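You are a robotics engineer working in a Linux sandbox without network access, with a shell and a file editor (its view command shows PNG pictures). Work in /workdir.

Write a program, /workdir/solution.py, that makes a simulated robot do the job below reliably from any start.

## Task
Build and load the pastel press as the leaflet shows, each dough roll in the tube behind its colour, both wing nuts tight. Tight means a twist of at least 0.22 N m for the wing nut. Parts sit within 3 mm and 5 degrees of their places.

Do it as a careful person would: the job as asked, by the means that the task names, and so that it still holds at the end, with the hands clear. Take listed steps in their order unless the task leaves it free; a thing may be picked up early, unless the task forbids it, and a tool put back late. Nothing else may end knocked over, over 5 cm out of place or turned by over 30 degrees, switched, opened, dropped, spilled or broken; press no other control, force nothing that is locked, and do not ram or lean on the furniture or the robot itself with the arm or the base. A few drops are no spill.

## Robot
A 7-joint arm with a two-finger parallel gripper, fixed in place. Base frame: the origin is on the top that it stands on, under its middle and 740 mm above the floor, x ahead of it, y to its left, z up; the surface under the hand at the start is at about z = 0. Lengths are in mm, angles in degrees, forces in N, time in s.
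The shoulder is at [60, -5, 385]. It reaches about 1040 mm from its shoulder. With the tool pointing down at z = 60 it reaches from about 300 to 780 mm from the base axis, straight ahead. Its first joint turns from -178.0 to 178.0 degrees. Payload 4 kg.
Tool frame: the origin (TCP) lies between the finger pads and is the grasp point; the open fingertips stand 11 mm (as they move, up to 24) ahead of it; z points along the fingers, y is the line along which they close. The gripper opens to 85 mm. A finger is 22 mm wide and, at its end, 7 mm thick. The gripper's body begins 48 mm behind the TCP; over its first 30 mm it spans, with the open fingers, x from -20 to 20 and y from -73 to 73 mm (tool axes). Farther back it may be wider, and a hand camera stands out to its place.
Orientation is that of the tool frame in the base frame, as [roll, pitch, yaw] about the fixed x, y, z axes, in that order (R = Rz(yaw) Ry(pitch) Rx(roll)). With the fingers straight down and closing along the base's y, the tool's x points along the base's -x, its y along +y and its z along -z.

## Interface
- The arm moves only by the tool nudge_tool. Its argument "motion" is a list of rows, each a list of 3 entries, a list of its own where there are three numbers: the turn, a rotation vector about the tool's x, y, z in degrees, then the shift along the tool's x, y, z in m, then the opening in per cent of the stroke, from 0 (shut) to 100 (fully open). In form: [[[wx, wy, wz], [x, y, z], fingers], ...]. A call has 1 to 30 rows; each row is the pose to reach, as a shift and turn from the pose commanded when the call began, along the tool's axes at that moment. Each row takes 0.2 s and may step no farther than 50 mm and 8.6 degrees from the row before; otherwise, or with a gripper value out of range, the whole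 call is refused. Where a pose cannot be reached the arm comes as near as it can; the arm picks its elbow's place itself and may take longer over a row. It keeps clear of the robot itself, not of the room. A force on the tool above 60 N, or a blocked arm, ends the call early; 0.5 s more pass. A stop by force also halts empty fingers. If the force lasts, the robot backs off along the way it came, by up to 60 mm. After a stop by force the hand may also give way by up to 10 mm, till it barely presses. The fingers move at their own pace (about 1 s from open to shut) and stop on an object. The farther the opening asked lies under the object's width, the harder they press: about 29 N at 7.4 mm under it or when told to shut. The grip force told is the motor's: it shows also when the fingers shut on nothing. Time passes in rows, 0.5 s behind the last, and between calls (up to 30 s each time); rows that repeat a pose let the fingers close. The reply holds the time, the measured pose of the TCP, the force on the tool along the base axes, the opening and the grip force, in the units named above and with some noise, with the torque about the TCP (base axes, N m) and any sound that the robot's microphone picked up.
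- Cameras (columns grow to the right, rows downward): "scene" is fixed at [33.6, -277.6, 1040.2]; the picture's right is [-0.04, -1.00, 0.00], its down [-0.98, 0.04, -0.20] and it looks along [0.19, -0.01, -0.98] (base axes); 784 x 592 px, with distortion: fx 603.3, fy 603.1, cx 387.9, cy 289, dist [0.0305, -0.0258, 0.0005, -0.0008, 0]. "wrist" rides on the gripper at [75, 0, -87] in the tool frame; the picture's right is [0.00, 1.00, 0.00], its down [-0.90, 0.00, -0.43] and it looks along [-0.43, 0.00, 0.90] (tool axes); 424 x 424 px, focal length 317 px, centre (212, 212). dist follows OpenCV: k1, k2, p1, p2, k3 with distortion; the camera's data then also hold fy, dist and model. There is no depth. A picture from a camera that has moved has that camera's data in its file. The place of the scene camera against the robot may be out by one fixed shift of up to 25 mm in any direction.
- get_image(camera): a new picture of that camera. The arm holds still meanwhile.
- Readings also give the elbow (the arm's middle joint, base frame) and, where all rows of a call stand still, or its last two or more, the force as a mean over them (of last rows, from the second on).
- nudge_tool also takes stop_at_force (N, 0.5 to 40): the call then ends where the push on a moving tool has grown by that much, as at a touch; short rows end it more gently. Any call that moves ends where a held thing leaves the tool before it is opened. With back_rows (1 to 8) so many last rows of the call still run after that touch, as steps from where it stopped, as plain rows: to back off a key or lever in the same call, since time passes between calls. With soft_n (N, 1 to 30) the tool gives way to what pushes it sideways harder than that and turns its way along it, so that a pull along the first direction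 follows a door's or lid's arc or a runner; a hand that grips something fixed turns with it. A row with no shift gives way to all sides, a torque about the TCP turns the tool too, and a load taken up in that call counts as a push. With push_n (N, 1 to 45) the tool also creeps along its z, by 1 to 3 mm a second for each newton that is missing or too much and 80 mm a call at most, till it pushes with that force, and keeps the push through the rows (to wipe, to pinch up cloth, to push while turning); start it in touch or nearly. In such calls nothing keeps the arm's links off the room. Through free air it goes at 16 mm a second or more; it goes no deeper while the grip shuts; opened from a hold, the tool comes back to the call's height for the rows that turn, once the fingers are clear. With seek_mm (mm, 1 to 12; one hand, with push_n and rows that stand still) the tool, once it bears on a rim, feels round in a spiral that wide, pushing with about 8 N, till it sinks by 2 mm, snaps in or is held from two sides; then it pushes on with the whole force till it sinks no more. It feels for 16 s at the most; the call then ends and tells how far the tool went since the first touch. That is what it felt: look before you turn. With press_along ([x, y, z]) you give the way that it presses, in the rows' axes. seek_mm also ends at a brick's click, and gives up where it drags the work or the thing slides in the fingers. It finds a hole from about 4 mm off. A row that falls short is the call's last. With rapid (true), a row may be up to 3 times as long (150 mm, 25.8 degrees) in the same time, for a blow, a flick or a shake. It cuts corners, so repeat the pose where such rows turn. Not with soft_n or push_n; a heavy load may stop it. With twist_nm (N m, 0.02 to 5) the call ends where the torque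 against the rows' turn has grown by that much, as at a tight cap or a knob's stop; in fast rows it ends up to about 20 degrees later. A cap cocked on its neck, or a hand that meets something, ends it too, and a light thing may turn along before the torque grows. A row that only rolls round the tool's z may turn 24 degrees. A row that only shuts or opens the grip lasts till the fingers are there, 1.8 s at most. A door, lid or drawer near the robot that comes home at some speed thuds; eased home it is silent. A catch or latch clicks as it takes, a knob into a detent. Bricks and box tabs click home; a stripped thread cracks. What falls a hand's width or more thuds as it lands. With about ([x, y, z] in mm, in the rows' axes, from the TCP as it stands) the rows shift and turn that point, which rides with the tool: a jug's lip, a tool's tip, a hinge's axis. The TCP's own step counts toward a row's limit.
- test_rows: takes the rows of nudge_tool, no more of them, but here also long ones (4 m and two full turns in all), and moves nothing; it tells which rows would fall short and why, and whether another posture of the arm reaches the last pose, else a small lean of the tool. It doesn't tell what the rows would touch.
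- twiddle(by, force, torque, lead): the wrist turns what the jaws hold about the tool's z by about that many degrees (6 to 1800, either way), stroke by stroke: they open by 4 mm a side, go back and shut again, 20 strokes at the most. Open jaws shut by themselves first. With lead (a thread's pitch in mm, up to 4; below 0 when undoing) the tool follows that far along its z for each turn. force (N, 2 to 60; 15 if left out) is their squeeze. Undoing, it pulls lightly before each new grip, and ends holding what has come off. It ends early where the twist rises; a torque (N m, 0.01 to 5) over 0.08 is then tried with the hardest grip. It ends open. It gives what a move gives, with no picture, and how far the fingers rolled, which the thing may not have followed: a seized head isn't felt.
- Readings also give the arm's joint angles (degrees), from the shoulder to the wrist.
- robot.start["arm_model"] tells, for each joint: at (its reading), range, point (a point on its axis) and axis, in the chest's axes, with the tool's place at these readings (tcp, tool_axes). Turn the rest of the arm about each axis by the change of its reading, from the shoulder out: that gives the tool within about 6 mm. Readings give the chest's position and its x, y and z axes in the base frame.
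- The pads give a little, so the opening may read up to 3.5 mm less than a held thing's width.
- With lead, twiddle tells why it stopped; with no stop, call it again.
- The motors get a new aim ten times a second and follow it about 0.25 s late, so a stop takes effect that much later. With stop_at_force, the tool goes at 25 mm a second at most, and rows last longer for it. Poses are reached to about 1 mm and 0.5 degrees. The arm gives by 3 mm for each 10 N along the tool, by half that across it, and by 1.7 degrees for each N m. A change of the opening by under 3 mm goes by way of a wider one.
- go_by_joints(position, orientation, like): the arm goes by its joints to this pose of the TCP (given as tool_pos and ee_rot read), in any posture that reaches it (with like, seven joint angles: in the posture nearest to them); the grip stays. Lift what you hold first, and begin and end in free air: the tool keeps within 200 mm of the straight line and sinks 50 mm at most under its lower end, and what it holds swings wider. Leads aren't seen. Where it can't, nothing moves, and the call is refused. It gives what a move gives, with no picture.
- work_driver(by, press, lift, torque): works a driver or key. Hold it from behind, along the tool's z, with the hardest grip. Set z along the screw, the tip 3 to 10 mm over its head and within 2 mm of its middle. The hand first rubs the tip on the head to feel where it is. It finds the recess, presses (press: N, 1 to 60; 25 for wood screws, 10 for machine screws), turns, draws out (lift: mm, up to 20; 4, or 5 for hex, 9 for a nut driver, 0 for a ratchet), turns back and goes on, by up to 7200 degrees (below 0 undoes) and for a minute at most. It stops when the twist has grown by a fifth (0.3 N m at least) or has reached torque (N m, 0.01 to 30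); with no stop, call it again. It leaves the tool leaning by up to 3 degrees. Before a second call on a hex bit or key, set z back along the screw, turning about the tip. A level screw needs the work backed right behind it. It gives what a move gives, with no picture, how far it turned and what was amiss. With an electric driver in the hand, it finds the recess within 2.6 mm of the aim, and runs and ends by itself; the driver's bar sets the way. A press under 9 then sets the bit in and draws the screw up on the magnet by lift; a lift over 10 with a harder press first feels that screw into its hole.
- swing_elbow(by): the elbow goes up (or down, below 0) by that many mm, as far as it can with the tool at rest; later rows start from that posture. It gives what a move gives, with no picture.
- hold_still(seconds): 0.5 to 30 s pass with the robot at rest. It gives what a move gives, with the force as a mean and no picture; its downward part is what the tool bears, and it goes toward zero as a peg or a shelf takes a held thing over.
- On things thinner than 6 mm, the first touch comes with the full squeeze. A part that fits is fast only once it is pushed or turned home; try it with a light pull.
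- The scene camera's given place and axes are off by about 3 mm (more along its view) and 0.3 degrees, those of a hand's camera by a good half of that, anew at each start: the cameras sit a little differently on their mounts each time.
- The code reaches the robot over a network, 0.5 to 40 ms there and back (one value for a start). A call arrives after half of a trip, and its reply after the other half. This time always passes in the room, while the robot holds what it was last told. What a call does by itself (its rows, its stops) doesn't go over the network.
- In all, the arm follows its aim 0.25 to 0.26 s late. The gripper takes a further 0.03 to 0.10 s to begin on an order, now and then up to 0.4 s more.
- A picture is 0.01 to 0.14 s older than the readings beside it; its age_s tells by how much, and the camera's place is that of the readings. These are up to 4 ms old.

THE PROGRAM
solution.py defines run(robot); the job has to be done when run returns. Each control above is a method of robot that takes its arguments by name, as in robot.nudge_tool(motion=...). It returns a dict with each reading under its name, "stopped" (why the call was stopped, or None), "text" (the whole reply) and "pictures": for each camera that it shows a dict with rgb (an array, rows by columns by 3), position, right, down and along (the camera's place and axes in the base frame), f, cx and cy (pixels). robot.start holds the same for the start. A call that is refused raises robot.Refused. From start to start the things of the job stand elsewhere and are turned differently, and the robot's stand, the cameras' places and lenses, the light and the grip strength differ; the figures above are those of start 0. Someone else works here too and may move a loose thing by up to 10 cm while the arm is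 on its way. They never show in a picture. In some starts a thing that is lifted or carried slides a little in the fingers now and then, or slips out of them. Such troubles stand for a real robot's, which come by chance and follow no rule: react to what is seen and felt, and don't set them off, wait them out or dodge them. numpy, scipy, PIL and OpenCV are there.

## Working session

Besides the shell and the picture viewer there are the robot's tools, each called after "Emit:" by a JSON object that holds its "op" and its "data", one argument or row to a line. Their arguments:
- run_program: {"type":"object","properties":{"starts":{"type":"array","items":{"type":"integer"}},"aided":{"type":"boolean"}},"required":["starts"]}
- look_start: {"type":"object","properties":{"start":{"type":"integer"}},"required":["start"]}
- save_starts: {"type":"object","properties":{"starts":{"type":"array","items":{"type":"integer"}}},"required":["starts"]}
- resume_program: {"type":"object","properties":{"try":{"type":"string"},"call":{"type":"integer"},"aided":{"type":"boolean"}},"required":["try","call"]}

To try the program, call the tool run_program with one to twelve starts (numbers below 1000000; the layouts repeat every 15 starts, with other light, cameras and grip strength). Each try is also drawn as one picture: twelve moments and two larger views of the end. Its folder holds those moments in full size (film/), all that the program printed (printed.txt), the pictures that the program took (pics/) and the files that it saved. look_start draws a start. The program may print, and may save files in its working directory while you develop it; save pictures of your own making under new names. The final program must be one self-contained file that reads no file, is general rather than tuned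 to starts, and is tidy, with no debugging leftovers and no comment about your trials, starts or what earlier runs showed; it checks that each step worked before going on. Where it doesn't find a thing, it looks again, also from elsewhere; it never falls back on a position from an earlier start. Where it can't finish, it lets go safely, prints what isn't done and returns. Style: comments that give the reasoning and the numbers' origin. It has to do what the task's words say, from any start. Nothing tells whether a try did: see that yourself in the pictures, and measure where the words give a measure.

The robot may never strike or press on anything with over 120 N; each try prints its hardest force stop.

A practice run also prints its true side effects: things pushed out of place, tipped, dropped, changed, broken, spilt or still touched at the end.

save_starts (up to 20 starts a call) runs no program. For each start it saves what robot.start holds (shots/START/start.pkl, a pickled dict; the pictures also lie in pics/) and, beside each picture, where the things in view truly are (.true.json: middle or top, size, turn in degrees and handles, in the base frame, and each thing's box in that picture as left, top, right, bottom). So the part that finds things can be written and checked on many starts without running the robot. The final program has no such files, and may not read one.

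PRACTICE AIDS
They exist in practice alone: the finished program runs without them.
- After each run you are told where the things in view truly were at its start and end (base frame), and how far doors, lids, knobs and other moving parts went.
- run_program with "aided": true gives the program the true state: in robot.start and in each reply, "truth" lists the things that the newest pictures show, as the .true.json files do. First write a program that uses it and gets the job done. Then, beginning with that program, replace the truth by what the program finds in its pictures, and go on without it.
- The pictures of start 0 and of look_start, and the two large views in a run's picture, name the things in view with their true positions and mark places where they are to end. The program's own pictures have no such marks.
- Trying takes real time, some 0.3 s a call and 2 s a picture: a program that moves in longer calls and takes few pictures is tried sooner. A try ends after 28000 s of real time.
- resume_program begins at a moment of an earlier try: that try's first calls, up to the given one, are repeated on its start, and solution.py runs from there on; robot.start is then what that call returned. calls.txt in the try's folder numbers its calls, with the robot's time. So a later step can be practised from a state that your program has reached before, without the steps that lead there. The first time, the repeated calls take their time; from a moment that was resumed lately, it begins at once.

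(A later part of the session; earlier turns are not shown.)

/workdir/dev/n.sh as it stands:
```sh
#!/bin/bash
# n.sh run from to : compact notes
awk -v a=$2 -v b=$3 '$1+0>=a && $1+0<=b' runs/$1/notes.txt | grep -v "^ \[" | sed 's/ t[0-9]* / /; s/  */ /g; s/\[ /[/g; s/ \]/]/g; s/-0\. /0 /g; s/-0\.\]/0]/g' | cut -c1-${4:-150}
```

```bash
cd /workdir && for s in 60 61 62 63 64 66 67 69 72 74; do echo "== $s: $(tail -3 runs/019_start$s/printed.txt | tr '\n' ' ' | cut -c1-200)"; grep -h "TROUBLE\|inspect\|pull_up\|dragged" runs/019_start$s/notes.txt | cut -c1-140 | head -30; done; cat src/85_nuts.py
```

```text
== 60: Mishap: the wing nut slipped out of the fingers. The press is built and loaded, both wing nuts tight. 
29 t118 dragged 92.00 [  8.68 -49.24   0.  ] 9.60 8.90 [  8.2 -42.9   0. ] [-0.28  9.09  0.24] [-0.14 -0.14  0.06] None
54 t190 dragged -92.00 [  8.68 -49.24   0.  ] 9.40 9.40 [  7.7 -45.9   0.2] [0.03 7.54 0.35] [ 0.19  0.03 -0.12] None
450 t1056 TROUBLE the wing nut slipped out of the fingers 
== 61: Mishap: the fingers didn't close right on the slab. The press is built and loaded, both wing nuts tight. 
53 t174 TROUBLE the fingers didn't close right on the slab 
== 62: Mishap: the tube slipped out of the fingers. The press is built and loaded, both wing nuts tight. 
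94 t243 TROUBLE the tube slipped out of the fingers 
== 63: The press is built and loaded, both wing nuts tight. 
60 t179 inspect block 0.44 False [ 94.89 263.3   19.22] [ 0. -0.  1.] T[ 0.1 -1.3 -0.2] t0
== 64: Mishap: the wing nut slipped out of the fingers. The press is built and loaded, both wing nuts tight. 
397 t869 TROUBLE the wing nut slipped out of the fingers 
== 66: Mishap: the wing nut isn't where it was. The press is built and loaded, both wing nuts tight. 
395 t866 TROUBLE the wing nut isn't where it was 
== 67: The press is built and loaded, both wing nuts tight. 
== 69: Mishap: the block slipped out of the fingers. The press is built and loaded, both wing nuts tight. 
50 t151 TROUBLE the block slipped out of the fingers 
== 72: Mishap: the block can't be gripped where it is. Mishap: the ram can't be gripped where it is. The press is built and loaded, both wing nuts tight. 
31 t121 dragged -92.00 [46.98 17.1   0.  ] 9.00 9.00 [43.8 14.   0. ] [-8.05 -8.07  1.42] [-0.04  0.12  0.12] None
61 t202 dragged -92.00 [30.  0.  0.] 9.50 9.50 [26.2 -3.2 -0.4] [-7.41 -8.21  2.16] [-0.01  0.03  0.11] None
77 t239 TROUBLE the slab isn't where it was 
125 t339 TROUBLE the block can't be gripped where it is 
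424 t980 TROUBLE the ram can't be gripped where it is 
== 74: The press is built and loaded, both wing nuts tight. 
27 t105 dragged -92.00 [ 37.59 -13.68   0.  ] 9.60 9.20 [ 34.5 -13.2   0.2] [-7.41 -0.06  4.5 ] [-0.03  0.08  0.07] None


# ---------------------------------------------------------------------------
# The wing nuts: started by the hub, then turned by the wings.
# ---------------------------------------------------------------------------

CAUGHT = 4.5            # how far a nut is on its stud after the first turn, as counted by the turns that are left
SNUG = 0.12             # N m: four times the scatter of the readings, so a sure sign of the bar
TIGHT = 0.38            # N m: what is asked, and five times that scatter on top
ROUND_WINGS = 58.0      # an opening at which the fingers pass the wings' tips, 48 mm apart
ROUND_HUB = 28.0        # one at which they stand clear of the hub, and their edges drive the wings
LEAD = 46.0             # how far the wings are then ahead of the line between the pads


class Screwer:
    def __init__(self, handler):
        self.handler, self.scout = handler, handler.scout
        self.hand, self.arm, self.room = handler.hand, handler.arm, handler.room
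        self.rolled = 0.0       # from the pose in which the last joint is in the middle of its range

    def face(self, seat):
        """Turns a nut's seat so that the hand can go half a turn either way from it."""
        upright = turn(Y, 180)
        seat.offset = inverse(seat.holder.T) @ self.room.kinematics.centred(seat.T @ upright) @ upright

    def roll_to(self, angle):
        calls = int(abs(angle - self.rolled) / 180 + 0.99)
        for left in range(calls, 0, -1):
            self.rolled += self.arm.roll((angle - self.rolled) / left, 22)

    def thread(self, seat, home):
        """Turns the held nut onto its stud and leaves it there; False if the thread doesn't take it."""
        arm, hand, handler = self.arm, self.hand, self.handler
        # A good turn passes the thread's start wherever that is. It begins half a turn back.
        hand.go(seat.raised(seat.entry + 20) @ home)
        self.rolled = 0
        self.roll_to(-195)
        home = seat.T @ turn(Z, -self.rolled) @ inverse(seat.T) @ home
        hand.go(seat.raised(seat.entry + 15) @ home)
        if not handler.descend(seat, home, [(seat.entry + 3, 3, 3), (-4, 3, 1)]):
            note('on stud', handler.height(seat, home), arm.force, arm.joints[[2, 6]])  #dev
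            for _ in range(3):
                self.rolled += arm.roll(128, 13, push_n=4, twist_nm=SNUG + 0.03)
                note('threading', self.rolled, handler.height(seat, home), arm.force, arm.torque, arm.joints[[2, 6]], arm.stopped and arm.stopped[:40])  #dev
                hand.mind_the_part()
                if arm.stopped:
                    self.roll_to(-195)      # it runs hard, so it sits askew and is undone again
                    break
            # Pushing has left the arm's order 1.5 mm too deep; that is taken back first.
            arm.yield_to([(0 * Z, -1.5 * Z)] * 3)
        # A light pull tells whether the thread holds it.
        is_held = not hand.feel(arm.aim @ shift(0, 0, -9), 5, 0.6)
        note('pulled', is_held, handler.height(seat, home))  #dev
        if is_held:
            seat.offset = seat.offset @ turn(Z, -self.rolled)
            self.room.forget(hand.held)
            hand.let_go()
        else:
            hand.go(seat.raised(seat.entry + LIFT - handler.height(seat, home)) @ arm.aim, 6)
        self.roll_to(0)
        return is_held

    def come_round(self, nut):
        """Brings the open fingers down round a nut. Gives the tool's pose in the base's frame."""
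        hand, base = self.hand, self.room.press[0]
        # The fingertips stay 6 mm over the bar, and so beside the wings all the way down.
        x, y, _ = apply(inverse(base.T), nut.T[:3, 3])
        place = base.T @ shift(x, y, BAR_TOP + 6 + fingertip(NUT.size[0])) @ turn(Y, 180)
        place = inverse(base.T) @ self.room.kinematics.centred(place)
        self.arm.set_fingers(ROUND_WINGS)
        hand.travel(base.T @ place @ shift(0, 0, -HOVER))
        if not self.scout.see_press(hand.picture()):
            self.scout.measure_press()
            hand.travel(base.T @ place @ shift(0, 0, -HOVER))
        if not hand.feel(base.T @ place, 5, 5):
            raise Trouble("the hand met something on its way to a wing nut")
        self.rolled = 0
        return place

    def leave(self, place):
        self.arm.set_fingers(ROUND_WINGS)
        self.roll_to(0)
        self.hand.go(self.room.press[0].T @ place @ shift(0, 0, -45))

    def feels(self, nut):
        """Whether the fingers find a nut on that stud; steel on steel is hard to see."""
        place = self.come_round(nut)
        self.arm.set_fingers(13)
        is_there = self.arm.opening > 17
        self.leave(place)
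        return is_there

    def take_wings(self, nut, place, behind):
        """Shuts the fingers that many degrees behind the wings' tips, with half a turn of the wrist left."""
        base = self.room.press[0]
        # The pads close along the tool's y.
        wings = heading((inverse(base.T @ place) @ nut.T)[:3, 0]) - 90
        self.arm.set_fingers(ROUND_WINGS)
        self.roll_to((wings - behind) % 180 - 180)
        self.hand.go(base.T @ place @ turn(Z, self.rolled))
        self.arm.set_fingers(ROUND_HUB)

    def is_on_tips(self):
        return self.arm.opening > 40

    def count(self, nut, place, turned):
        """Notes a turn of the hand, and so of the nut."""
        self.rolled += turned
        wings = heading((place @ turn(Z, self.rolled + 90 + (0 if self.is_on_tips() else LEAD)))[:3, 0])
        height = BAR_TOP + PITCH * (self.to_go(nut) - turned) / 360
        nut.T = self.room.press[0].T @ flat_pose(*place[:2, 3], height, wings)

    def to_go(self, nut):
        """How many degrees the nut has to turn till it meets the bar."""
        return 360 * (apply(inverse(self.room.press[0].T), nut.T[:3, 3])[2] - BAR_TOP) / PITCH

    def run_down(self, nut, short):
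        """Turns a nut in strokes till it is that many degrees short of the bar, or snug."""
        if self.to_go(nut) < short + 5:
            return
        arm, base, place = self.arm, self.room.press[0], self.come_round(nut)
        for _ in range(int(self.to_go(nut) / 170) + 2):
            # Held by the tips, the nut follows without play, so that its turns can be counted.
            self.take_wings(nut, place, 0)
            closed, was_on_tips = arm.T, self.is_on_tips()
            turned = arm.roll(min(self.to_go(nut) - short, 180), 15, twist_nm=SNUG)
            note('stroke', turned, was_on_tips, arm.opening, arm.torque[2], (arm.T - closed)[:3, 3], arm.stopped and arm.stopped[:40])  #dev
            if turned > 150 and was_on_tips and self.is_on_tips():
                # Half a turn carries the gripping tool to the stud's other side: the stud is midway.
                miss = (arm.T + closed)[:3, 3] / 2 - (base.T @ place)[:3, 3]
                self.room.move_press(pose(0.7 * miss * (1, 1, 0)) @ base.T)
            self.count(nut, place, turned)
            if self.to_go(nut) < short + 5 or arm.stopped and self.to_go(nut) < 360:
                break
        self.leave(place)

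    def pull_up(self, nut, twist):
        """Turns a nut till it takes that twist.

        Pads on the tips may slip from 0.2 N m on, so here their edges drive the wings. A stop by
        torque comes late and then pulls back, so the twist is read at rest between small steps.
        """
        arm, place = self.arm, self.come_round(nut)
        reading, small_steps = 0.0, 0
        for _ in range(80):
            if self.is_on_tips() or self.rolled > 96:
                self.take_wings(nut, place, LEAD + 25)
                turned, small_steps = 0.0, 0
            elif small_steps > 0:
                # On a seated nut a degree adds about 0.05 N m.
                turned = arm.roll(np.clip((twist - reading) / 0.05, 1, 4), 2)
            else:
                turned = arm.roll(84, 3, twist_nm=SNUG)
            self.count(nut, place, turned)
            reading = -arm.torque @ arm.T[:3, 2]
            note('fine', turned, reading, arm.opening, arm.force, self.to_go(nut), arm.stopped and arm.stopped[:40])  #dev
            if turned and reading > twist:
                break
            small_steps = 4 if turned and (arm.stopped or reading > SNUG / 2) else small_steps - 1
        self.leave(place)
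        if reading <= twist:
            raise Trouble("a wing nut doesn't get tight")
        # The count may be out by a third of a turn.
        if self.to_go(nut) > 480:
            raise Trouble("a wing nut is stuck short of the bar")

    def tighten(self, first, second):
        """Brings both nuts down on the bar, then tightens them in turn.

        The bar lies on the rams, between the studs, and tips till both nuts bear on it. So the
        first waits just over it, and neither is tightened before the other is there.
        """
        self.run_down(first, 15)
        self.run_down(second, 150)
        for nut, twist in ((second, SNUG), (first, TIGHT), (second, TIGHT), (first, TIGHT)):
            self.pull_up(nut, twist)
```

```bash
cd /workdir && for s in 60 61 62 63 64 66 67 69 72 74; do echo -n "$s: "; awk '/ fine /{l=$5" "; f=1; next} f{printf "%s", l; f=0} END{if(f)printf "%s", l; print ""}' runs/019_start$s/notes.txt; done; grep " fine " runs/019_start72/notes.txt | cut -c1-110 | tail -22; dev/n.sh 019_start72 70 135 150
```

```text
60: 0.13 0.39 0.39 0.51 
61: 0.12 0.39 0.40 0.42 
62: 0.12 0.38 0.39 0.44 
63: 0.13 0.38 0.38 0.49 
64: 0.13 0.40 0.52 0.43 
66: 0.13 0.42 0.39 0.50 
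67: 0.18 0.39 0.38 0.40 
69: 0.17 0.39 0.46 0.38 
72: 0.15 0.39 0.41 0.45 
74: 0.13 0.40 0.38 0.40 
725 t1570 fine 0.00 -0.03 28.10 [0.14 0.03 0.04] -33.49 None
726 t1572 fine 25.20 0.01 28.10 [0.4 1.1 0. ] -58.69 stopped in row 10: the torque grew by th
727 t1573 fine 3.90 0.19 29.60 [0.51 0.26 0.41] -62.59 None
728 t1575 fine 3.50 0.18 29.60 [ 0.22 -0.43  0.35] -66.09 None
729 t1576 fine 4.20 0.22 29.70 [-0.03 -0.32  0.32] -70.29 None
730 t1577 fine 3.00 0.26 29.70 [ 0.54 -0.52 -0.02] -73.29 None
731 t1579 fine 2.70 0.26 30.80 [ 0.11 -0.53  0.08] -75.99 None
732 t1580 fine 2.20 0.29 30.80 [ 0.13  0.32 -0.01] -78.19 None
733 t1581 fine 1.50 0.26 30.80 [ 0.87 -0.32  0.29] -79.69 None
734 t1582 fine 2.50 0.34 30.80 [ 0.68 -0.4   0.37] -82.19 None
735 t1584 fine 1.30 0.31 30.80 [0.39 0.15 0.07] -83.49 None
736 t1585 fine 1.20 0.29 30.80 [ 0.24 -0.22  0.23] -84.69 None
737 t1586 fine 2.00 0.31 30.80 [ 0.56 -0.57  0.61] -86.69 None
738 t1588 fine 1.40 0.27 30.80 [ 0.61  0.15 -0.15] -88.08 None
739 t1589 fine 2.00 0.34 30.80 [ 0.57  0.45 -3.19] -90.09 None
740 t1590 fine 0.90 0.35 30.80 [-0.05  0.39  0.16] -90.99 None
741 t1591 fine 1.10 0.35 30.80 [ 0.7  -0.02 -0.47] -92.09 None
742 t1592 fine 0.90 0.41 30.80 [ 2.44 -1.67 -0.23] -92.98 None
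753 t1611 fine 0.00 0.02 28.30 [ 0.14 -0.1  -0.08] -26.32 None
754 t1613 fine 22.89 0.09 28.50 [-1.2 -0.4  0.8] -49.21 stopped in row 10: the torque grew by th
755 t1615 fine 3.70 0.35 30.40 [-0.19 -0.58 -0.08] -52.91 None
756 t1616 fine 0.70 0.45 30.90 [-0.1  -0.75  0.48] -53.61 None
73 hover slab 0.01 [0.91 9.47 -3.34 9.37 0.78 4.49] T[-81.8 30. 0.1] t0
73 straighten [62.8 57.9 -46.7 103.6 42.6 47.2 45.2]
77 confirm slab 0.00 T[-83.8 32.6 -4.3] t0
77 TROUBLE the slab isn't where it was 
80 press 0.89 [0.05 -0.05 0.03] T[0.5 -0.2 0] t3
82 press 0.79 [-0.26 -0.17 0.01] T[0.4 -0.2 0] t3
82 check slab 0.00 [-1.53 0.22 -3.22 0.82 -0.89 -0.03] T[-418. 310.3 -20.3] t0
102 measure press 0.84 [333.72 126.08 5.1] yaw 75.83 tilt [0.02 -2.46] [0.08 -0.08 -0.49 -0.06 0.05 0.02]
102 found slab 0.84 [-84.9 434.03 0.07] yaw 3.37 tilt [0. -0.02]
102 missing [] []
102 -- slab 30.46 True [[-0.14 0. -0.99]
105 hover slab 0.94 [-0.2 0.16 -0.4 -0.02 -0.01 -0.01] T[0.1 -0.2 0.3] t0
109 closed 50.20 [0.12 0.03 0.4] [-0.29 -0.15 0.04 -0.08 -0.09 -0.15]
110 gripped 0.90 0.90 [0.04 -0.03 -0.02 0. 0.04 0.12] T[-0.1 -0.4 0.4] t0
111 lifted 50.20 [0.09 -0.21 -1.21] [-0.02 0.01 0.]
111 straighten [92. 52.2 -16. 106.2 12.6 21.9 70.]
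116 in hand 0.84 0.84 [0.69 -0.03 0.07 0.01 -0.14 -0.05] T[0.1 -0.5 0.5] t2
116 press 0.87 [0.27 0.51 -0.04] T[0.3 -0.1 0.5] t3
119 down 0.22 False [-0.14 0.01 -1.07] [0.05 -0.46]
121 straighten [58.5 45.2 41.3 130. -55.6 29.3 -77.]
125 press 0.86 [0.07 -0.39 0.03] T[0.7 -0.5 0.5] t3
125 check slab 0.93 [0.07 -0.74 0.02 0 0 -0.09] T[0 -0.2 -0.1] t3
125 -- block inf True None
125 TROUBLE the block can't be gripped where it is 
128 press 0.87 [-0.24 -0.01 -0.02] T[0.3 -0.5 0.5] t3
130 press 0.89 [-0.23 0.22 -0.02] T[0.3 -0.2 0.5] t3
130 check block 0.00 [-3.66 -3.67 -2.16 -5.16 0.12 -0.14] T[-290.4 141.6 -28.7] t0
```

```bash
cd /workdir && cat src/70_looking.py src/90_job.py
```

```text
# ---------------------------------------------------------------------------
# Looking: where to hold the camera, and keeping track of where the things are.
# ---------------------------------------------------------------------------

# What there is to find, large parts first, since they hide and carry the small ones.
PARTS = ([(model, None) for model in (BASE, BLOCK, BAR, SLAB)] + [(TUBE, None)] * 4
         + [(ROLL, colour) for colour in DOUGH] + [(RAM, None)] * 4 + [(NUT, None)] * 2)
# A part that is there scores 0.5 to 0.9, a chance likeness seldom over 0.4.
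PLAIN, SURE, LIKELY, GONE = 0.52, 0.43, 0.28, 0.1
OVERVIEW = 390.0        # from this far a picture spans 520 mm, and a roll is 12 pixels thick
CLOSE = 210.0           # the fingertips are then still 75 mm from what is looked at
LEANS = (0, 12, 24, 36, 48)
# Places in the board's frame: those that cover its surroundings, and those between and beyond them.
SURVEY = ((300, 40), (0, 40), (-300, 40), (-300, -160), (0, -160), (300, -160))
WIDER = ((500, -200), (500, 100), (150, 110), (-150, 110), (-500, 100), (-500, -200), (-150, -260), (150, -260))


class Scout:
    def __init__(self, hand):
        self.hand, self.arm, self.room = hand, hand.arm, hand.room
        self.finder = Finder(self.room)
        self.reviews = 0
        self.mirages = []       # likenesses of parts that a close look didn't bear out

    def look(self, points, distance, hiding=(), unlike=(), wrist=None, leans=LEANS):
        """A picture of the points, leaning by as nearly the first of the leans as will do, or None.

        It is taken from another side than the views in unlike, and with the last joint near wrist.
        """
        kinematics, target = self.room.kinematics, np.mean(points, 0)
        now, options = self.arm.joints, []
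        sides = [unit(view.eye - target) for view in unlike]
        for lean in leans:
            for bearing in range(0, 360, 30) if lean else [0]:
                eye = pose(target) @ turn(Z, bearing) @ turn(Y, lean) @ shift(0, 0, distance)
                alike = sum(max(36 - angle_between(eye[:3, 2], side), 0) for side in sides)
                for roll in range(0, 360, 30):
                    T = eye @ turn(Z, roll) @ turn(X, 180) @ inverse(MOUNT)
                    slack = kinematics.slack(T)
                    if slack > 4:
                        q = kinematics.joints(T)
                        effort = 0.04 * np.abs(q - now).max() if wrist is None else 0.3 * abs(q[6] - wrist)
                        options.append((abs(lean - leans[0]) + 2 * alike + effort + 0.4 * max(20 - slack, 0), T))
        load, best = self.hand.load(), (np.inf, None)
        if not self.room.way_up(self.arm.aim, load):
            snap('noway', self.arm.aim)  #dev
            raise Trouble("there is no free way")
        for cost, T in sorted(options, key=lambda option: option[0]):
            if cost >= best[0]:
                break
            cost += 80 * (1 - self.hand.camera(T).sees(points, hiding).mean())
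            if cost < best[0] and self.room.free([T], load, 15) and self.room.way(self.arm.aim, T, load, 45):
                best = cost, T
        if best[1] is None:
            return None
        self.hand.travel(best[1], roughly=True)
        return self.hand.picture()

    def overview(self, places):
        """Pictures from high over these places; for one that the robot stands on, from beside it."""
        views = []
        for place in places:
            inward = unit((self.room.board.T[:3, 3] - place) * (1, 1, 0))
            steps = (place + way * inward for way in range(0, 400, 20))
            place = next((p for p in steps if STAND[0].distance(np.r_[p[:2], 85]) > 30), place)
            views.append(self.look(np.array([place]), OVERVIEW))
        return [view for view in views if view]

    def on_board(self, spots):
        return [apply(self.room.board.T, (x, y, 0)) for x, y in spots]

    def find_the_board(self):
        """Sets the board from the scene camera's pictures, moving the arm aside if it hides it."""
        arm = self.arm
        view = View(arm.robot.start["pictures"]["scene"])
        # The wrist may start near its limit, where turning either way would look the same to the plans.
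        arm.line(arm.aim @ turn(Z, 0.4 * arm.joints[6]))
        for bearing in (35, -35, 0, None):
            view.remove_cast(colour_cast([view]))
            T = find_board([view])
            if T is not None:
                return self.room.set_board(T)
            if bearing is not None:
                # Higher than anything on the table, and too close in to meet the wall.
                arm.follow(self.room.swing(arm.aim, turn(Z, bearing) @ shift(380, 0, 380) @ turn(X, 180), 40))
                view = arm.picture("scene")
        raise Trouble("the board isn't to be seen")

    def survey(self):
        """Finds everything, and how the hand camera sits on its mount. Gives views of the press."""
        room = self.room
        self.find_the_board()
        self.arm.cast = 0.0
        views = self.overview(self.on_board(SURVEY))
        if len(views) < 2:
            raise Trouble("the camera can't be brought over the board")
        self.arm.cast = colour_cast(views)
        for view in views:
            view.remove_cast(self.arm.cast)
        T = find_board(views)
        if T is not None:
            room.set_board(T)
        self.take_stock(views, SURE)
        if not room.press:
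            views += self.overview(self.on_board(WIDER))
            self.take_stock(views, LIKELY)
        if not room.press:
            raise Trouble("the press base isn't to be found")
        close = self.calibrate(views)
        self.complete(views + close)
        return views + close

    def review(self, near):
        """Looks over the table again, first round that place: what has gone is searched for."""
        room = self.room
        # Each time from other places, 55 mm round the first ones, in case something was hidden.
        self.reviews += 1
        aside = apply(turn(Z, 137 * self.reviews), 55 * X)
        places = [near * (1, 1, 0)] + [place + aside for place in self.on_board(SURVEY)]
        views = self.overview(places)
        views += self.measure_press()
        for thing in sorted(room.loose(), key=lambda t: -t.model.radius):
            showing = self.finder.facing(views, thing)
            if showing and self.finder.refine(showing, thing) < (SURE if thing.model.radius > 40 else LIKELY):
                note('gone', thing)  #dev
                room.forget(thing)
        self.complete(views, aside)

    def complete(self, views, aside=0):
        """Finds the parts that are missing, looking farther round if need be."""
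        self.take_stock(views, SURE)
        if self.missing():
            views = views + self.overview([place + aside for place in self.on_board(WIDER)])
            self.take_stock(views, LIKELY)
        self.room.set_clutter(Clutter(views, self.room))
        for model, colour in self.missing():
            self.search(views, model, colour)
        note('missing', [m.name for m, c in self.missing()], [(str(t), truly(t)) for t in self.room.loose() if wrong(t)])  #dev
        show('survey', views, self.room.things)  #dev

    def search(self, views, model, colour):
        """Looks closely at what has a lost part's colour: it may have fallen into a hole, or onto the press."""
        for thing in sorted(self.finder.blots(views, model, colour, self.whole_map(), 5), key=self.letdowns)[:2]:
            view = self.look(np.array([thing.middle]), CLOSE + 0.7 * model.radius)
            blot = Thing(model, thing.T)
            if view and self.inspect(thing, [view]) and self.is_new(thing):
                self.room.add(thing)
                return self.room.set_clutter(Clutter(views, self.room))
            self.mirages.append(blot)

    def letdowns(self, thing):
        """How often a close look has been in vain for such a part in that place."""
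        return sum(m.model is thing.model and np.linalg.norm(m.middle - thing.middle) < 8 for m in self.mirages)

    def missing(self):
        parts = list(PARTS)
        for thing in self.room.things:
            if (thing.model, thing.colour) in parts:
                parts.remove((thing.model, thing.colour))
        return parts

    def whole_map(self):
        return Map(self.room.board.T, (-720, 720), (-420, 280), 3)

    def take_stock(self, views, least):
        """Adds the missing parts that the views show with at least that score."""
        missing = self.missing()
        for model, colour in dict.fromkeys(missing):
            wanted = missing.count((model, colour))
            for score, thing in self.finder.candidates(views, model, colour, self.whole_map(), wanted + 3):
                if wanted and score - 0.2 * self.letdowns(thing) > least and self.is_new(thing):
                    note('found', thing, round(score, 2), desc(thing.T))  #dev
                    self.room.add(thing)
                    wanted -= 1

    def is_new(self, thing):
        """Whether the thing's place isn't taken by something known."""
        core = apply(thing.T, thing.model.middle + 0.5 * (thing.model.surface[::5] - thing.model.middle))
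        solids = STAND + self.room.solids(self.room.board, self.room.rack)
        return np.mean(np.min([solid.distance(core) for solid in solids], 0) < 0) < 0.2

    def around_press(self, wrists):
        """Views of the press from different sides, with the last joint near these angles."""
        base, views = self.room.press[0], []
        points = apply(base.T, [(x, y, z) for x in STUDS for y, z in ((-55, 10), (55, 10), (0, STUD_TOP))])
        for wrist in wrists:
            view = self.look(points, 300, STAND, views, wrist)
            views += [view] if view else []
        return views

    def calibrate(self, survey):
        """Fits the camera's mount to the large parts, seen with the hand turned well apart."""
        room = self.room
        views = self.around_press((-100, 0, 100))
        base, large = room.press[0], [t for t in room.press + room.loose() if t.model.radius > 40]
        for _ in range(2):
            spreads = [self.finder.rested(thing)[1] for thing in large] + [(3, 3, 0.01, 0.01, 0.01, 1)] * 2
            base.T = fit_tall(survey + views, BASE, base.T, spreads[0], self.finder.others(base))[0]
            self.arm.correction = calibrate(survey + views, large + [room.board, room.rack], spreads)
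            note('mount', *difference(np.eye(4), self.arm.correction), 'base', desc(base.T))  #dev
        for thing in room.things:
            if thing.model.radius < 40:
                self.finder.refine(self.finder.facing(survey + views, thing), thing)
        return views

    def look_at(self, thing, unlike=(), leans=LEANS):
        points = apply(thing.T, thing.model.surface)
        points = points[points[:, 2] > points[:, 2].max() - 8]
        view = self.look(points[::len(points) // 40 + 1], CLOSE + 0.7 * thing.model.radius,
                         self.finder.others(thing), unlike, leans=leans)
        if view is None:
            raise Trouble(f"the camera can't be brought to the {thing}")
        return view

    def confirm(self, thing):
        """Measures the thing in close views from two sides; it is forgotten if they don't show it."""
        views, score = [], 1.0
        while len(views) < 2 and score > GONE:
            views.append(self.look_at(thing, views))
            score = self.finder.refine(views, thing, (9, 6, 4, 2, 1.5, 1.5))
            note('confirm', thing, score, truly(thing))  #dev
        if score <= GONE or (score < PLAIN and not self.inspect(thing, views)):
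            show('unconfirmed', views, [thing])  #dev
            self.doubt(thing)
            raise Trouble(f"the {thing} isn't where it was")

    def inspect(self, thing, views):
        """Measures a thing that may lie any way, from three sides in all; False if it isn't there."""
        while len(views) < 3:
            views = views + [self.look_at(thing, views)]
        score = self.finder.refine_freely(views, thing)
        note('inspect', thing, score, thing.is_propped, thing.middle, thing.T[:3, 2], truly(thing))  #dev
        show('inspect', views, [thing])  #dev
        return score > (SURE + LIKELY) / 2

    def doubt(self, thing):
        """Forgets a thing that may have been a chance likeness, and with it the ground it seemed to hide."""
        self.mirages.append(thing)
        self.room.forget(thing)
        self.room.clutter.is_trusted = False

    def see_press(self, view):
        """Follows the press as it creeps on the table; False if the view doesn't show it there."""
        room, group = self.room, Group(self.room.press)
        others = STAND + room.solids(room.board, room.rack, self.hand.held, *room.press)
        # One view tells its height and tilt far less well than they are known.
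        T = fit([view], group, room.press[0].T, (1, 1, 0.01, 0.01, 0.01, 0.7), others, (6, 4, 2, 1.5, 1.5))
        score = support([view], group, T, others)[0]
        note('press', round(score, 2), np.r_[difference(room.press[0].T, T)][[0, 1, 5]], truly(room.press[0]))  #dev
        if score > 0.45:
            room.move_press(T)
        return score > 0.45

    def fit_press(self, views, T):
        """The base's best pose near T in the views and its support, with its parts riding on it."""
        room, base = self.room, self.room.press[0]
        riders = [s.moved(T @ inverse(base.T)) for t in room.press[1:] for s in t.solids()]
        others = STAND + riders + room.solids(room.board, room.rack, self.hand.held, *room.press)
        return fit_tall(views, BASE, T, (4, 4, 2, 2, 2, 4), others)

    def measure_press(self):
        """Takes the press's pose anew from three sides, after finding it if need be. Gives the views."""
        room, base = self.room, self.room.press[0]
        for places in ((), SURVEY, WIDER, None):
            views = self.around_press((None, None, None))
            T, score = self.fit_press(views, base.T) if len(views) > 1 else (base.T, 0)
            note('measure press', round(score, 2), desc(T), np.r_[difference(base.T, T)])  #dev
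            if score > 0.55:
                room.move_press(T)
                return views
            if places is not None:
                views += self.overview(self.on_board(places))
                things, room.things = room.things, [t for t in room.things if t not in room.press]
                seeds = self.finder.seeds(views, BASE, None, self.whole_map(), 2)
                poses = [T for seed in seeds for T in self.finder.leanings(BASE, seed)]
                room.things = things
                fits = [self.fit_press(views, T) for T in poses] + [(base.T, 0.45)]
                room.move_press(max(fits, key=lambda entry: entry[1])[0])
        raise Trouble("the press isn't to be found")

    def read_chips(self, views):
        """The colours of the chips in front of the bores: each of the four dough colours is on one."""
        base, votes = self.room.press[0], np.zeros((len(BORES), len(DOUGH)))
        for view, (i, x) in product(views, enumerate(BORES)):
            points = apply(base.T, [(x + u, CHIP_Y + v, PLATE_TOP + 1) for u in (-8, 0, 8) for v in (-3, 0, 3)])
            pixels = view.project(points[view.sees(points, self.finder.others(None))])
            votes[i] += [view.sample(pixels, view.likeness((colour,))).sum() for colour in DOUGH]
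        bores, colours = optimize.linear_sum_assignment(votes, maximize=True)
        note('chips', [DOUGH[k] for k in colours], votes[bores, colours], votes.sum(1))  #dev
        # Three chips that are read beyond doubt leave no choice for the fourth.
        if np.sort(votes[bores, colours])[1] < 4:
            raise Trouble("the colour chips can't be read")
        return [DOUGH[k] for k in colours]

    def shows_roll(self, roll):
        """Whether the roll's top is seen 17 mm down its tube."""
        # From straight above, an empty tube's floor passes for white; aslant, its brass wall for yellow.
        leans, colour = ((17, 21), "pale") if roll.colour == "white" else ((0, 6, 12, 17, 21), roll.colour)
        view = self.look_at(roll, leans=leans)
        self.see_press(view)
        top = apply(roll.T, np.vstack([circle(0, 0, ROLL.size[2], r)[0] for r in (2, 3.5, 5)]))
        mouth = apply(inverse(roll.T), top + (view.eye - top) * (TUBE_TOP - ROLL_TOP) / (view.eye - top)[:, 2:])
        pixels = view.project(top[np.hypot(mouth[:, 0], mouth[:, 1]) < 6])
        score = view.sample(pixels, view.likeness((colour,))).sum() / (len(pixels) + 1)
        note('check', roll, score, len(pixels), np.median(view.sample(pixels, view.tone), 0))  #dev
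        show('check', view, [])  #dev
        return score > 0.3

    def shows_seated(self, part, sides):
        """Whether views from that many sides show the part in its place in the press. It is measured."""
        views, seat = [], part.T
        for _ in range(sides):
            # Straight from above, a tube shows only a glaring rim.
            views.append(self.look_at(part, views, (24, 12, 36, 48) if part.model.is_round else LEANS))
            self.see_press(views[-1])
        spread = (1, 1, 0.1, 0.05, 0.05, 1) if sides == 1 else (1, 1, 1.5, 1.5, 1.5, 1)
        part.T = fit(views, part.model, seat, spread, self.finder.others(part))
        score, (move, rotation) = self.finder.score(views, part), difference(seat, part.T)
        note('check', part, score, np.r_[move, rotation], truly(part))  #dev
        show('check', views, [part])  #dev
        part.T = seat @ flat_pose(*move[:2], 0, rotation[2])
        return score > 0.35 and np.hypot(*move[:2]) < 3 and abs(move[2]) < 1.6 and np.hypot(*rotation[:2]) < 2.5


# ---------------------------------------------------------------------------
# The job: the leaflet's steps, and setting things right after a mishap.
# ---------------------------------------------------------------------------

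MISHAPS_IN_A_ROW, MISHAPS_IN_ALL = 7, 30


class Job:
    def __init__(self, robot):
        self.arm = Arm(robot)
        self.room = Room(self.arm.kinematics)
        self.hand = Hand(self.arm, self.room)
        self.scout = Scout(self.hand)
        self.planner = Planner(self.arm, self.room)
        self.handler = Handler(self.scout, self.planner)
        self.slider = Slider(self.scout)
        self.screwer = Screwer(self.handler)
        self.steps = []         # the seats of each of the leaflet's steps
        self.tight = False
        _S['job'] = self  #dev

    def read_the_leaflet(self):
        """Finds everything and lays out the steps; the base's chips tell where each roll goes."""
        colours = self.scout.read_chips(self.scout.survey())
        base = self.room.press[0]
        slab = Seat(base, shift(0, 0, PLATE_TOP), SLAB, entry=4)
        block = Seat(base, shift(0, 0, SLAB_TOP), BLOCK, entry=STUD_TOP - SLAB_TOP)
        tubes = [Seat(block.part, shift(x, 0, 0), TUBE, entry=BLOCK_TOP - SLAB_TOP) for x in BORES]
        # The fingers can't follow a roll into its tube, so it slides the last 39 mm by itself.
        rolls = [Seat(tube.part, np.eye(4), ROLL, entry=TUBE_TOP - SLAB_TOP, drop=39, colour=colour)
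                 for tube, colour in zip(tubes, colours)]
        rams = [Seat(roll.holder, shift(0, 0, ROLL_TOP - SLAB_TOP), RAM, entry=TUBE_TOP - ROLL_TOP, floor=roll.part)
                for roll in rolls]
        bar = Seat(base, shift(0, 0, RAM_TOP), BAR, entry=STUD_TOP - RAM_TOP)
        nuts = [Seat(base, shift(x, 0, STUD_TOP - CAUGHT), NUT, entry=CAUGHT) for x in STUDS]
        self.steps = [[slab], [block], tubes, rolls, rams, [bar], nuts]

    def pending(self):
        """The empty seats of the first step that isn't done."""
        empty = ([seat for seat in step if seat.part not in self.room.press] for step in self.steps)
        return next(filter(None, empty), [])

    def choose(self):
        """The handiest of the parts that are due, its grip, and its seat or a stop on the way there."""
        pairs = []
        for thing in self.room.loose():
            seats = [s for s in self.pending() if (s.part.model, s.part.colour) == (thing.model, thing.colour)]
            if seats and thing.model is NUT:
                self.screwer.face(seats[0])
            pairs += [(thing, seat) for seat in seats[:1]]
        if not pairs:
            raise Trouble(f"no {self.pending()[0].part} is to be found")
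        self.planner.memory = {}
        for thing, seat in sorted(pairs, key=lambda pair: self.planner.plan(*pair)[0]):
            cost, grip, stop = self.planner.choose(thing, seat)
            note('--', thing, cost, stop is seat, grip and grip.G[:3, 2:].T)  #dev
            if grip:
                return thing, grip, stop
        snap('nogrip', thing.T)  #dev
        self.scout.doubt(thing)
        raise Trouble(f"the {thing} can't be gripped where it is")

    def put_one_in(self):
        """Puts a part into one of the pending seats, changing the grip on the way if need be."""
        handler = self.handler
        for _ in range(12):
            thing, grip, seat = self.choose()
            twin = self.planner.best_place(thing, grip.face, grip.G, seat)[1]
            if not handler.pick(thing, grip):
                continue
            if seat.part is None:
                handler.set_down(seat, twin)
                continue
            handler.insert(seat, twin, self.screwer.thread if thing.model is NUT else handler.lower)
            # A nut has shown by the pull that it is on; a doubtful view of another part is followed by two more.
            if not (self.take_over(seat, 0 if thing.model is NUT else 1) or self.take_over(seat, 2)):
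                raise Trouble(f"the {thing} doesn't sit in its place")
            return
        raise Trouble(f"no good grip is to be had on the {thing}")

    def take_over(self, seat, checks):
        """Counts the seat's part as in the press if it is found there, checked that many times."""
        part = seat.part
        part.T = seat.T
        if part.model is NUT:
            is_seated = not checks or self.screwer.feels(part)
        else:
            is_seated = self.scout.shows_roll(part) if part.model is ROLL else self.scout.shows_seated(part, checks)
        if is_seated:
            self.room.add(part)
            self.room.press.append(part)
        return is_seated

    def go_on(self):
        """Does the next thing that is due."""
        if not self.steps:
            return self.read_the_leaflet()
        self.slider.make_room()
        if self.pending():
            return self.put_one_in()
        self.screwer.tighten(*(seat.part for seat in self.steps[-1]))
        self.tight = True

    def free_the_hand(self):
        """Sets down what the hand still holds, and takes it out from among the parts."""
        arm, hand = self.arm, self.hand
        if hand.holding():
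            self.handler.put_aside()
        elif hand.held:
            self.room.forget(hand.held)
            hand.held = None
        if hand.load().lowest(arm.T) < SAFE_LEVEL:
            arm.line(arm.aim @ shift(0, 0, -45), 12)

    def recover(self):
        """After a mishap nothing is taken on trust: the table is looked over again."""
        near = self.arm.T[:3, 3]
        self.free_the_hand()
        if self.steps:
            # A part that slipped out over its seat may have fallen into it.
            for seat in self.pending():
                if (seat.part.model, seat.part.colour) in self.scout.missing():
                    self.take_over(seat, 2)
            self.scout.review(near)

    def do(self):
        """Works through the steps; gives up only when mishaps keep coming."""
        in_a_row = in_all = 0
        while not self.tight and in_a_row <= MISHAPS_IN_A_ROW and in_all <= MISHAPS_IN_ALL:
            try:
                if in_a_row:
                    self.recover()
                snap('step', None)  #dev
                self.go_on()
                in_a_row = 0
            # A ValueError is a fit that an odd picture has left with nothing to work on.
            except (Trouble, ValueError) as trouble:
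                note('TROUBLE', trouble, '' if isinstance(trouble, Trouble) else _tb.format_exc())  #dev
                print(f"Mishap: {trouble}.")
                in_a_row, in_all = in_a_row + 1, in_all + 1

    def stand_clear(self):
        """Leaves nothing in the hand, and the hand over everything."""
        try:
            self.free_the_hand()
        except Trouble:
            # With no free place to be reached, the part is let down where it is.
            self.arm.line(shift(0, 0, -self.hand.load().lowest(self.arm.T)) @ self.arm.aim, 4, stop_at_force=4)
            self.arm.set_fingers(self.arm.opening + 9)
            self.hand.held = None
        self.hand.rise(SAFE_LEVEL + 40)

    def undone(self):
        parts = [str(seat.part) for step in self.steps for seat in step if seat.part not in self.room.press]
        return ", ".join((parts if self.steps else ["all parts"]) + ["tightening the wing nuts"] * (not self.tight))


def run(robot):
    job = Job(robot)
    try:
        job.do()
    finally:
        job.stand_clear()
        print(f"Not done: {job.undone()}." if job.undone() else "The press is built and loaded, both wing nuts tight.")
```

```bash
cd /workdir && python3 -c "
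from PIL import Image
for n in ['l0','l1','l2']:
    print(n, Image.open('v/%s.png'%n).size)
"; ls runs | head -40 | tr '\n' ' '; cat src/75_gripping.py
```

```text
l0 (1696, 1200)
l1 (1696, 1200)
l2 (1696, 1200)
002_start5 003_start0 004_start2 005_start5 006_start2 007_start2 008_start15 008_start16 008_start18 009_start17 009_start19 009_start20 009_start21 009_start22 009_start23 009_start24 009_start25 009_start26 009_start27 009_start28 009_start29 010_start2 011_start8 012_start8 013_start2 013_start4 013_start8 013_start9 014_start4 015_start1 015_start10 015_start11 015_start13 015_start2 015_start3 015_start4 015_start5 015_start6 015_start7 015_start8 

# ---------------------------------------------------------------------------
# Gripping: which grip lets the hand take a part here and leave it there.
# ---------------------------------------------------------------------------

HOVER = 65.0            # this far back from a grip, the part is in the middle of the picture
LIFT = 28.0             # takes any part clear of the rack, or of what it leans on
# Costs of grips count about one for each degree that the hand leans at both ends of the way.
EASY = 60.0
DETOUR = 25.0           # setting a part down on the way to change the grip


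class Face:
    """Where the pads bear on a part: either side of it along y, on a patch of its x and z.

    The fingers stay over floor, to clear the table and the part's seat, and off a range of z in
    which the part is wider. They are asked to close by squeeze more than the width. The patch may
    lie off the part's middle by any of the offsets.
    """

    def __init__(self, width, half, z, floor, squeeze=8.0, offsets=(0,), wider=None):
        self.width, self.floor, self.squeeze, self.offsets = width, floor, squeeze, offsets
        self.middle = np.array([0, 0, np.mean(z)])
        self.patch = self.points(half, (z[0] + 0.5, z[1] - 0.5))
        self.shunned = self.points(PAD_HALF - 2, wider) if wider else np.zeros((0, 3))

    @staticmethod
    def points(half, z):
        return np.stack(np.meshgrid(np.linspace(-half, half, 7), [0], np.linspace(*z, 12)), -1).reshape(-1, 3)

    def grip(self, tilt, floors):
        """The tool's pose, leaning by tilt, that has most of the patch on the pads, and that share."""
        tip, axes = fingertip(self.width), turn(Y, 180 - tilt)[:3, :3]
        spots = np.array([(x, 0, tip - depth) for depth in range(2, 15) for x in range(-8, 9, 2)])
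        origins = self.middle - spots @ axes.T
        patch, shunned = ((np.abs(p[..., 0]) < PAD_HALF + 0.5) & (p[..., 2] < tip)
                          for p in ((points - origins[:, None]) @ axes for points in (self.patch, self.shunned)))
        shares = patch.mean(1) * ~shunned.any(1)
        corners = origins[:, None] + np.array([(-PAD_HALF, 0, tip), (PAD_HALF, 0, tip)]) @ axes.T
        for up, level in floors:
            shares *= (corners @ up).min(1) >= level
        best = np.argmax(shares - 0.004 * np.abs(spots[:, 0]) + 0.002 * spots[:, 2])
        return pose(origins[best], axes), shares[best]


# A part goes into the press held by its first face. The second only gets it out of a corner.
FACES = {
    SLAB: [Face(50, 11, (5, 16), 5.5, offsets=range(-60, 61, 15))],
    BLOCK: [Face(44, 11, (4, 22), 4, offsets=range(-72, 73, 18))],
    BAR: [Face(30, 11, (3, 16), 3, offsets=range(-72, 73, 18))],
    TUBE: [Face(22, 2, (36, 55), 28)],
    ROLL: [Face(15, 2, (20, 38), 18, squeeze=4.5)],     # about 12 N, so as not to dent it
    RAM: [Face(22, 2, (26, 40), 20), Face(15, 2, (3, 21), 3, wider=(23.5, 42))],
    NUT: [Face(22, 2, (1, NUT_HEIGHT), 2.5), Face(5, 4, (14, 23), 13.5, squeeze=5, offsets=(-20, 20))],
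}


def twins(model, T):
    """Poses in which a part fills the same space; a lying one keeps its y level."""
    if not model.is_round:
        return [T, T @ turn(Z, 180)]
    if abs(T[2, 2]) > 0.9:
        return [T @ turn(Z, spin) for spin in range(0, 360, 15)]
    T = T @ turn(Z, heading(-T[2, :2]))
    return [T] if model is RAM else [T, T @ shift(0, 0, model.size[2]) @ turn(X, 180)]


class Seat:
    """Where a part is to go: at an offset from a holder, into which it slides for the last entry mm.

    It is let go drop mm short of there. A seat in the press has the part that belongs in it, and
    may have a hidden part as its floor.
    """

    def __init__(self, holder, offset, model=None, entry=0.0, drop=0.0, colour=None, floor=None):
        self.holder, self.offset, self.entry, self.drop, self.floor = holder, offset, entry, drop, floor
        self.part = model and Thing(model, self.T, colour)

    @property
    def T(self):
        return self.holder.T @ self.offset

    def raised(self, height):
        """The motion that takes the part from its seat to that height over it."""
        return pose(self.holder.T[:3, 2] * height)


class Grip:
    """A way to take a part: the part's pose, the tool's pose in it, and how far to open for it."""

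    def __init__(self, face, T, G, opening):
        self.face, self.T, self.G, self.opening = face, T, G, opening


class Planner:
    def __init__(self, arm, room):
        self.arm, self.room = arm, room
        self.memory = {}        # of costs, while nothing in the room changes
        self.failed = []        # poses of the tool at which a grip came to nothing

    def remembered(self, cost, thing, face, tool, G, *more):
        key = cost, thing, tool.round(3).tobytes(), G.round(3).tobytes()
        if key not in self.memory:
            self.memory[key] = cost(thing, face, tool, G, *more)
        return self.memory[key]

    def strain(self, T):
        """A cost for leaning, for a slanting view, and for joints near their limits."""
        lean = angle_between(T[:3, 2], -Z)
        slack = self.room.kinematics.slack(T) if lean < 62 else 0
        if slack <= 0:
            return np.inf
        return 0.6 * lean + 0.2 * angle_between(T[:3, :3] @ MOUNT[:3, 2], -Z) + 0.6 * max(20 - slack, 0)

    def crowding(self, tool, load, *but):
        """A cost for things close beside the hand; what is just under the fingers doesn't count."""
        return 3 * max(9 - self.room.gap(shift(0, 0, 7) @ tool, load, *but), 0)

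    def pick_cost(self, thing, face, tool, G):
        """The cost of gripping with the tool there, and the opening to come with."""
        room, carried = self.room, Load(face.width, thing, G)
        lifted = [shift(0, 0, height) @ tool for height in (0, LIFT / 2, LIFT)]
        if room.free(lifted, Load(face.width), 0.8, thing):
            approach = [tool @ shift(0, 0, -back) for back in (0, 10, 24, 42, HOVER)]
            for play, cost in ((7.0, 0), (3.5, 8)):
                load = Load(face.width + 2 * play)
                if room.free(approach, load, 1.5) and room.way_up(approach[-1], load) and room.way_up(lifted[-1], carried):
                    cost += 25 * sum(np.abs(np.r_[difference(tool, T)]).max() < 5 for T in self.failed)
                    return cost + self.crowding(tool, load, thing), face.width + 2 * play
        return np.inf, None

    def place_cost(self, thing, face, tool, G, seat):
        """The cost of leaving the thing in its seat with the tool there."""
        room, opened = self.room, Load(face.width + 9)
        descent = [seat.raised(height) @ tool for height in np.linspace(seat.drop, seat.entry + LIFT, 6)]
        retreat = [descent[0] @ shift(0, 0, -back) for back in (0, 10, 24, 45)]
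        if (room.free(descent, Load(face.width), 0.8, thing) and room.free(retreat, opened, 0.8, thing)
                and room.way_up(descent[-1], Load(face.width, thing, G)) and room.way_up(retreat[-1], opened)):
            return self.crowding(descent[0], opened, thing)
        return np.inf

    def best_place(self, thing, face, G, seat, limit=np.inf):
        """The best twin of the seated pose for that grip, as (cost, turn from the seat), if under the limit."""
        best = limit, None
        # A leaning hand feels its way into a seat less well than an upright one.
        options = [(1.5 * self.strain(seat.raised(seat.drop) @ T @ G), T) for T in twins(thing.model, seat.T)]
        for cost, T in sorted(options, key=lambda option: option[0]):
            if cost >= best[0]:
                break
            cost += self.remembered(self.place_cost, thing, face, T @ G, G, seat)
            if cost < best[0]:
                best = cost, inverse(seat.T) @ T
        return best

    def grips(self, model, face, stances, rough):
        """Grips that keep the fingers off the ground in these poses of the part, with their costs."""
        floors = []
        for T in stances:
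            up = twins(model, T)[0][2, :3]
            floor = min(face.floor, 3.5) if rough and model.radius > 40 else face.floor
            floors.append((Z, floor) if up[2] > 0.9 else (up, (model.surface @ up).min() + 2))
        tilts = (0, 10, 20, 30, 38, 45, 52, 65, 80, 90, 105, 120, 130, 140, 150, 180) if model.is_round else range(-48, 49, 8)
        # Just to be moved, a flat part may be taken with the pads a little askew on its sides.
        rolls = (0, -6, 6, -10, 10) if rough and model.radius > 40 else (0,)
        for tilt in tilts:
            known = []
            # On uneven ground the fingers have to stay higher.
            for more in (0, 2.5, 5):
                G, share = face.grip(tilt, [(up, level + more) for up, level in floors])
                if share < 0.4 or any(np.allclose(G, other) for other in known):
                    continue
                known.append(G)
                for offset, roll, flip in product(face.offsets, rolls[:1 if more else None],
                                                  (0, 180) if model.is_round and tilt % 180 else (0,)):
                    askew = shift(offset, 0, 3.5 + face.width / 2 * np.sin(np.radians(abs(roll)))) @ turn(X, roll)
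                    H = askew @ shift(0, 0, -3.5) @ G @ turn(Z, flip)
                    blind = not rough and not self.shows_slip(model, H)
                    yield 25 * (1 - share) + more + 0.35 * abs(offset) + 5 * abs(roll) + 30 * blind, H

    def shows_slip(self, model, G):
        """Whether the camera sees an end or a hole of the part in that grip, which tell how far it slid."""
        camera = Camera(G @ MOUNT, self.arm.lens.focal, self.arm.lens.centre, self.arm.lens.size)
        points = model.points[(np.abs(model.tangents[:, 0]) < 0.7) & (model.points[:, 2] > model.size[2] - 1)]
        # The fingers and the palm hide what lies beyond the grip.
        ahead = apply(inverse(G), points)[:, 0] > -PAD_HALF
        return model.radius < 40 or (ahead & camera.inside(camera.project(points), 15)).sum() >= 8

    def plan(self, thing, seat, limit=np.inf):
        """The best grip to take the thing to the seat with, as (cost, grip), if under the limit."""
        model, rough = thing.model, seat.holder is self.room.board
        best, poses, goals = (limit, None), twins(model, thing.T), twins(model, seat.raised(seat.drop) @ seat.T)
        options = []
        for face in FACES[model][:None if rough else 1]:
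            for cost, G in self.grips(model, face, (thing.T, seat.T), rough):
                # A nut is turned about the tool's own axis.
                if cost < limit and (rough or model is not NUT or G[2, 2] < -0.9999):
                    least = 1.5 * min(self.strain(T @ G) for T in goals)
                    if cost + least < limit:
                        picks = sorted(((self.strain(T @ G), T) for T in poses), key=lambda pick: pick[0])
                        options.append((cost + least + picks[0][0], cost, least, face, G, picks))
        for bound, cost, least, face, G, picks in sorted(options, key=lambda option: option[0]):
            if bound >= best[0]:
                break
            placing = None
            for strain, T in picks:
                if cost + strain + (placing or least) >= best[0]:
                    break
                picking, opening = self.remembered(self.pick_cost, thing, face, T @ G, G)
                if opening:
                    placing = placing or self.best_place(thing, face, G, seat)[0]
                    total = cost + strain + picking + placing
                    total += 0.01 * np.abs(self.room.kinematics.joints(T @ G) - self.arm.joints).max()
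                    if total < best[0]:
                        best = total, Grip(face, T, G, opening)
        return best

    def spots(self, thing, rest, period):
        """Seats on the bare table or board with plenty of room round them, the handiest first."""
        room, model = self.room, thing.model
        places = Map(room.board.T, (-520, 521), (-280, 121), 20).places.reshape(-1, 3)
        solids = room.fixed[:len(STAND)] + room.fixed[-1:] + room.solids(thing, room.board)
        free = np.min([s.distance(places * (1, 1, 0) + z * Z) for s in solids for z in (14, 80)], 0)
        # The arm is at its ease 450 mm from its shoulder.
        out = np.linalg.norm((places - room.kinematics.shoulder)[:, :2], axis=1)
        costs = np.abs(out - 450) + 0.15 * np.linalg.norm(places - thing.middle, axis=1) - 2 * np.minimum(free, model.radius + 70)
        taken = []
        for place in places[np.argsort(costs)[:300]]:
            if len(taken) < 5 and all(np.linalg.norm(place - other) > 70 for other in taken):
                seats = []
                for yaw in range(0, period or 1, 30):
                    T = flat_pose(*place[:2], 0, heading(place) + yaw) @ rest
                    points = apply(T, model.surface)
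                    rim = np.vstack([points + apply(turn(Z, a), 12 * X) for a in range(0, 360, 90)])
                    levels = room.levels(rim, thing)
                    points += levels.max() * Z
                    if (np.ptp(levels) < 0.5 and levels.max() < BOARD_TOP + 2 and room.clutter.is_bare(rim).all()
                            and min(s.distance(points).min() for s in solids) > 25):
                        seats.append(Seat(room.board, inverse(room.board.T) @ shift(0, 0, levels.mean()) @ T))
                taken += [place] * bool(seats)
                yield from seats

    def onward(self, thing, stop, seat, limit):
        """The cost of going on from a stop to the seat; a part that lies there may be stood up first."""
        here, thing.T = thing.T, stop.T
        cost = self.plan(thing, seat, limit)[0]
        if abs(stop.T[2, 2]) < 0.9:
            cost = min(cost, self.detour(thing, seat, STANCES[thing.model][0], cost)[0])
        thing.T = here
        return cost

    def detour(self, thing, seat, stance, limit):
        """The best stop on the table in that stance, as (cost, grip, stop), if under the limit."""
        best = limit, None, None
        for n, stop in enumerate(self.spots(thing, *stance)):
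            if best[0] < DETOUR + EASY and best[1] or n >= (6 if best[0] < np.inf else 24):
                break
            # Setting a part down on the table asks for no precision, so that leg counts less.
            first, grip = self.plan(thing, stop, (best[0] - DETOUR) / 0.3)
            if grip:
                first = DETOUR + 0.3 * first
                cost = first + self.onward(thing, stop, seat, best[0] - first)
                if cost < best[0] - 1:
                    best = cost, grip, stop
        return best

    def choose(self, thing, seat):
        """(cost, grip, where to): the seat, or a stop on the table where the grip can be changed."""
        self.memory = {}
        best = *self.plan(thing, seat), seat
        # The wrist turns a part over by a quarter at a time, so a ram on its head is laid down first.
        for stance in STANCES[thing.model]:
            if best[0] > EASY and stance[0][2, 2] > -0.9 and (best[2] is seat):
                best = min(best, self.detour(thing, seat, stance, best[0]), key=lambda option: option[0])
        return best
```

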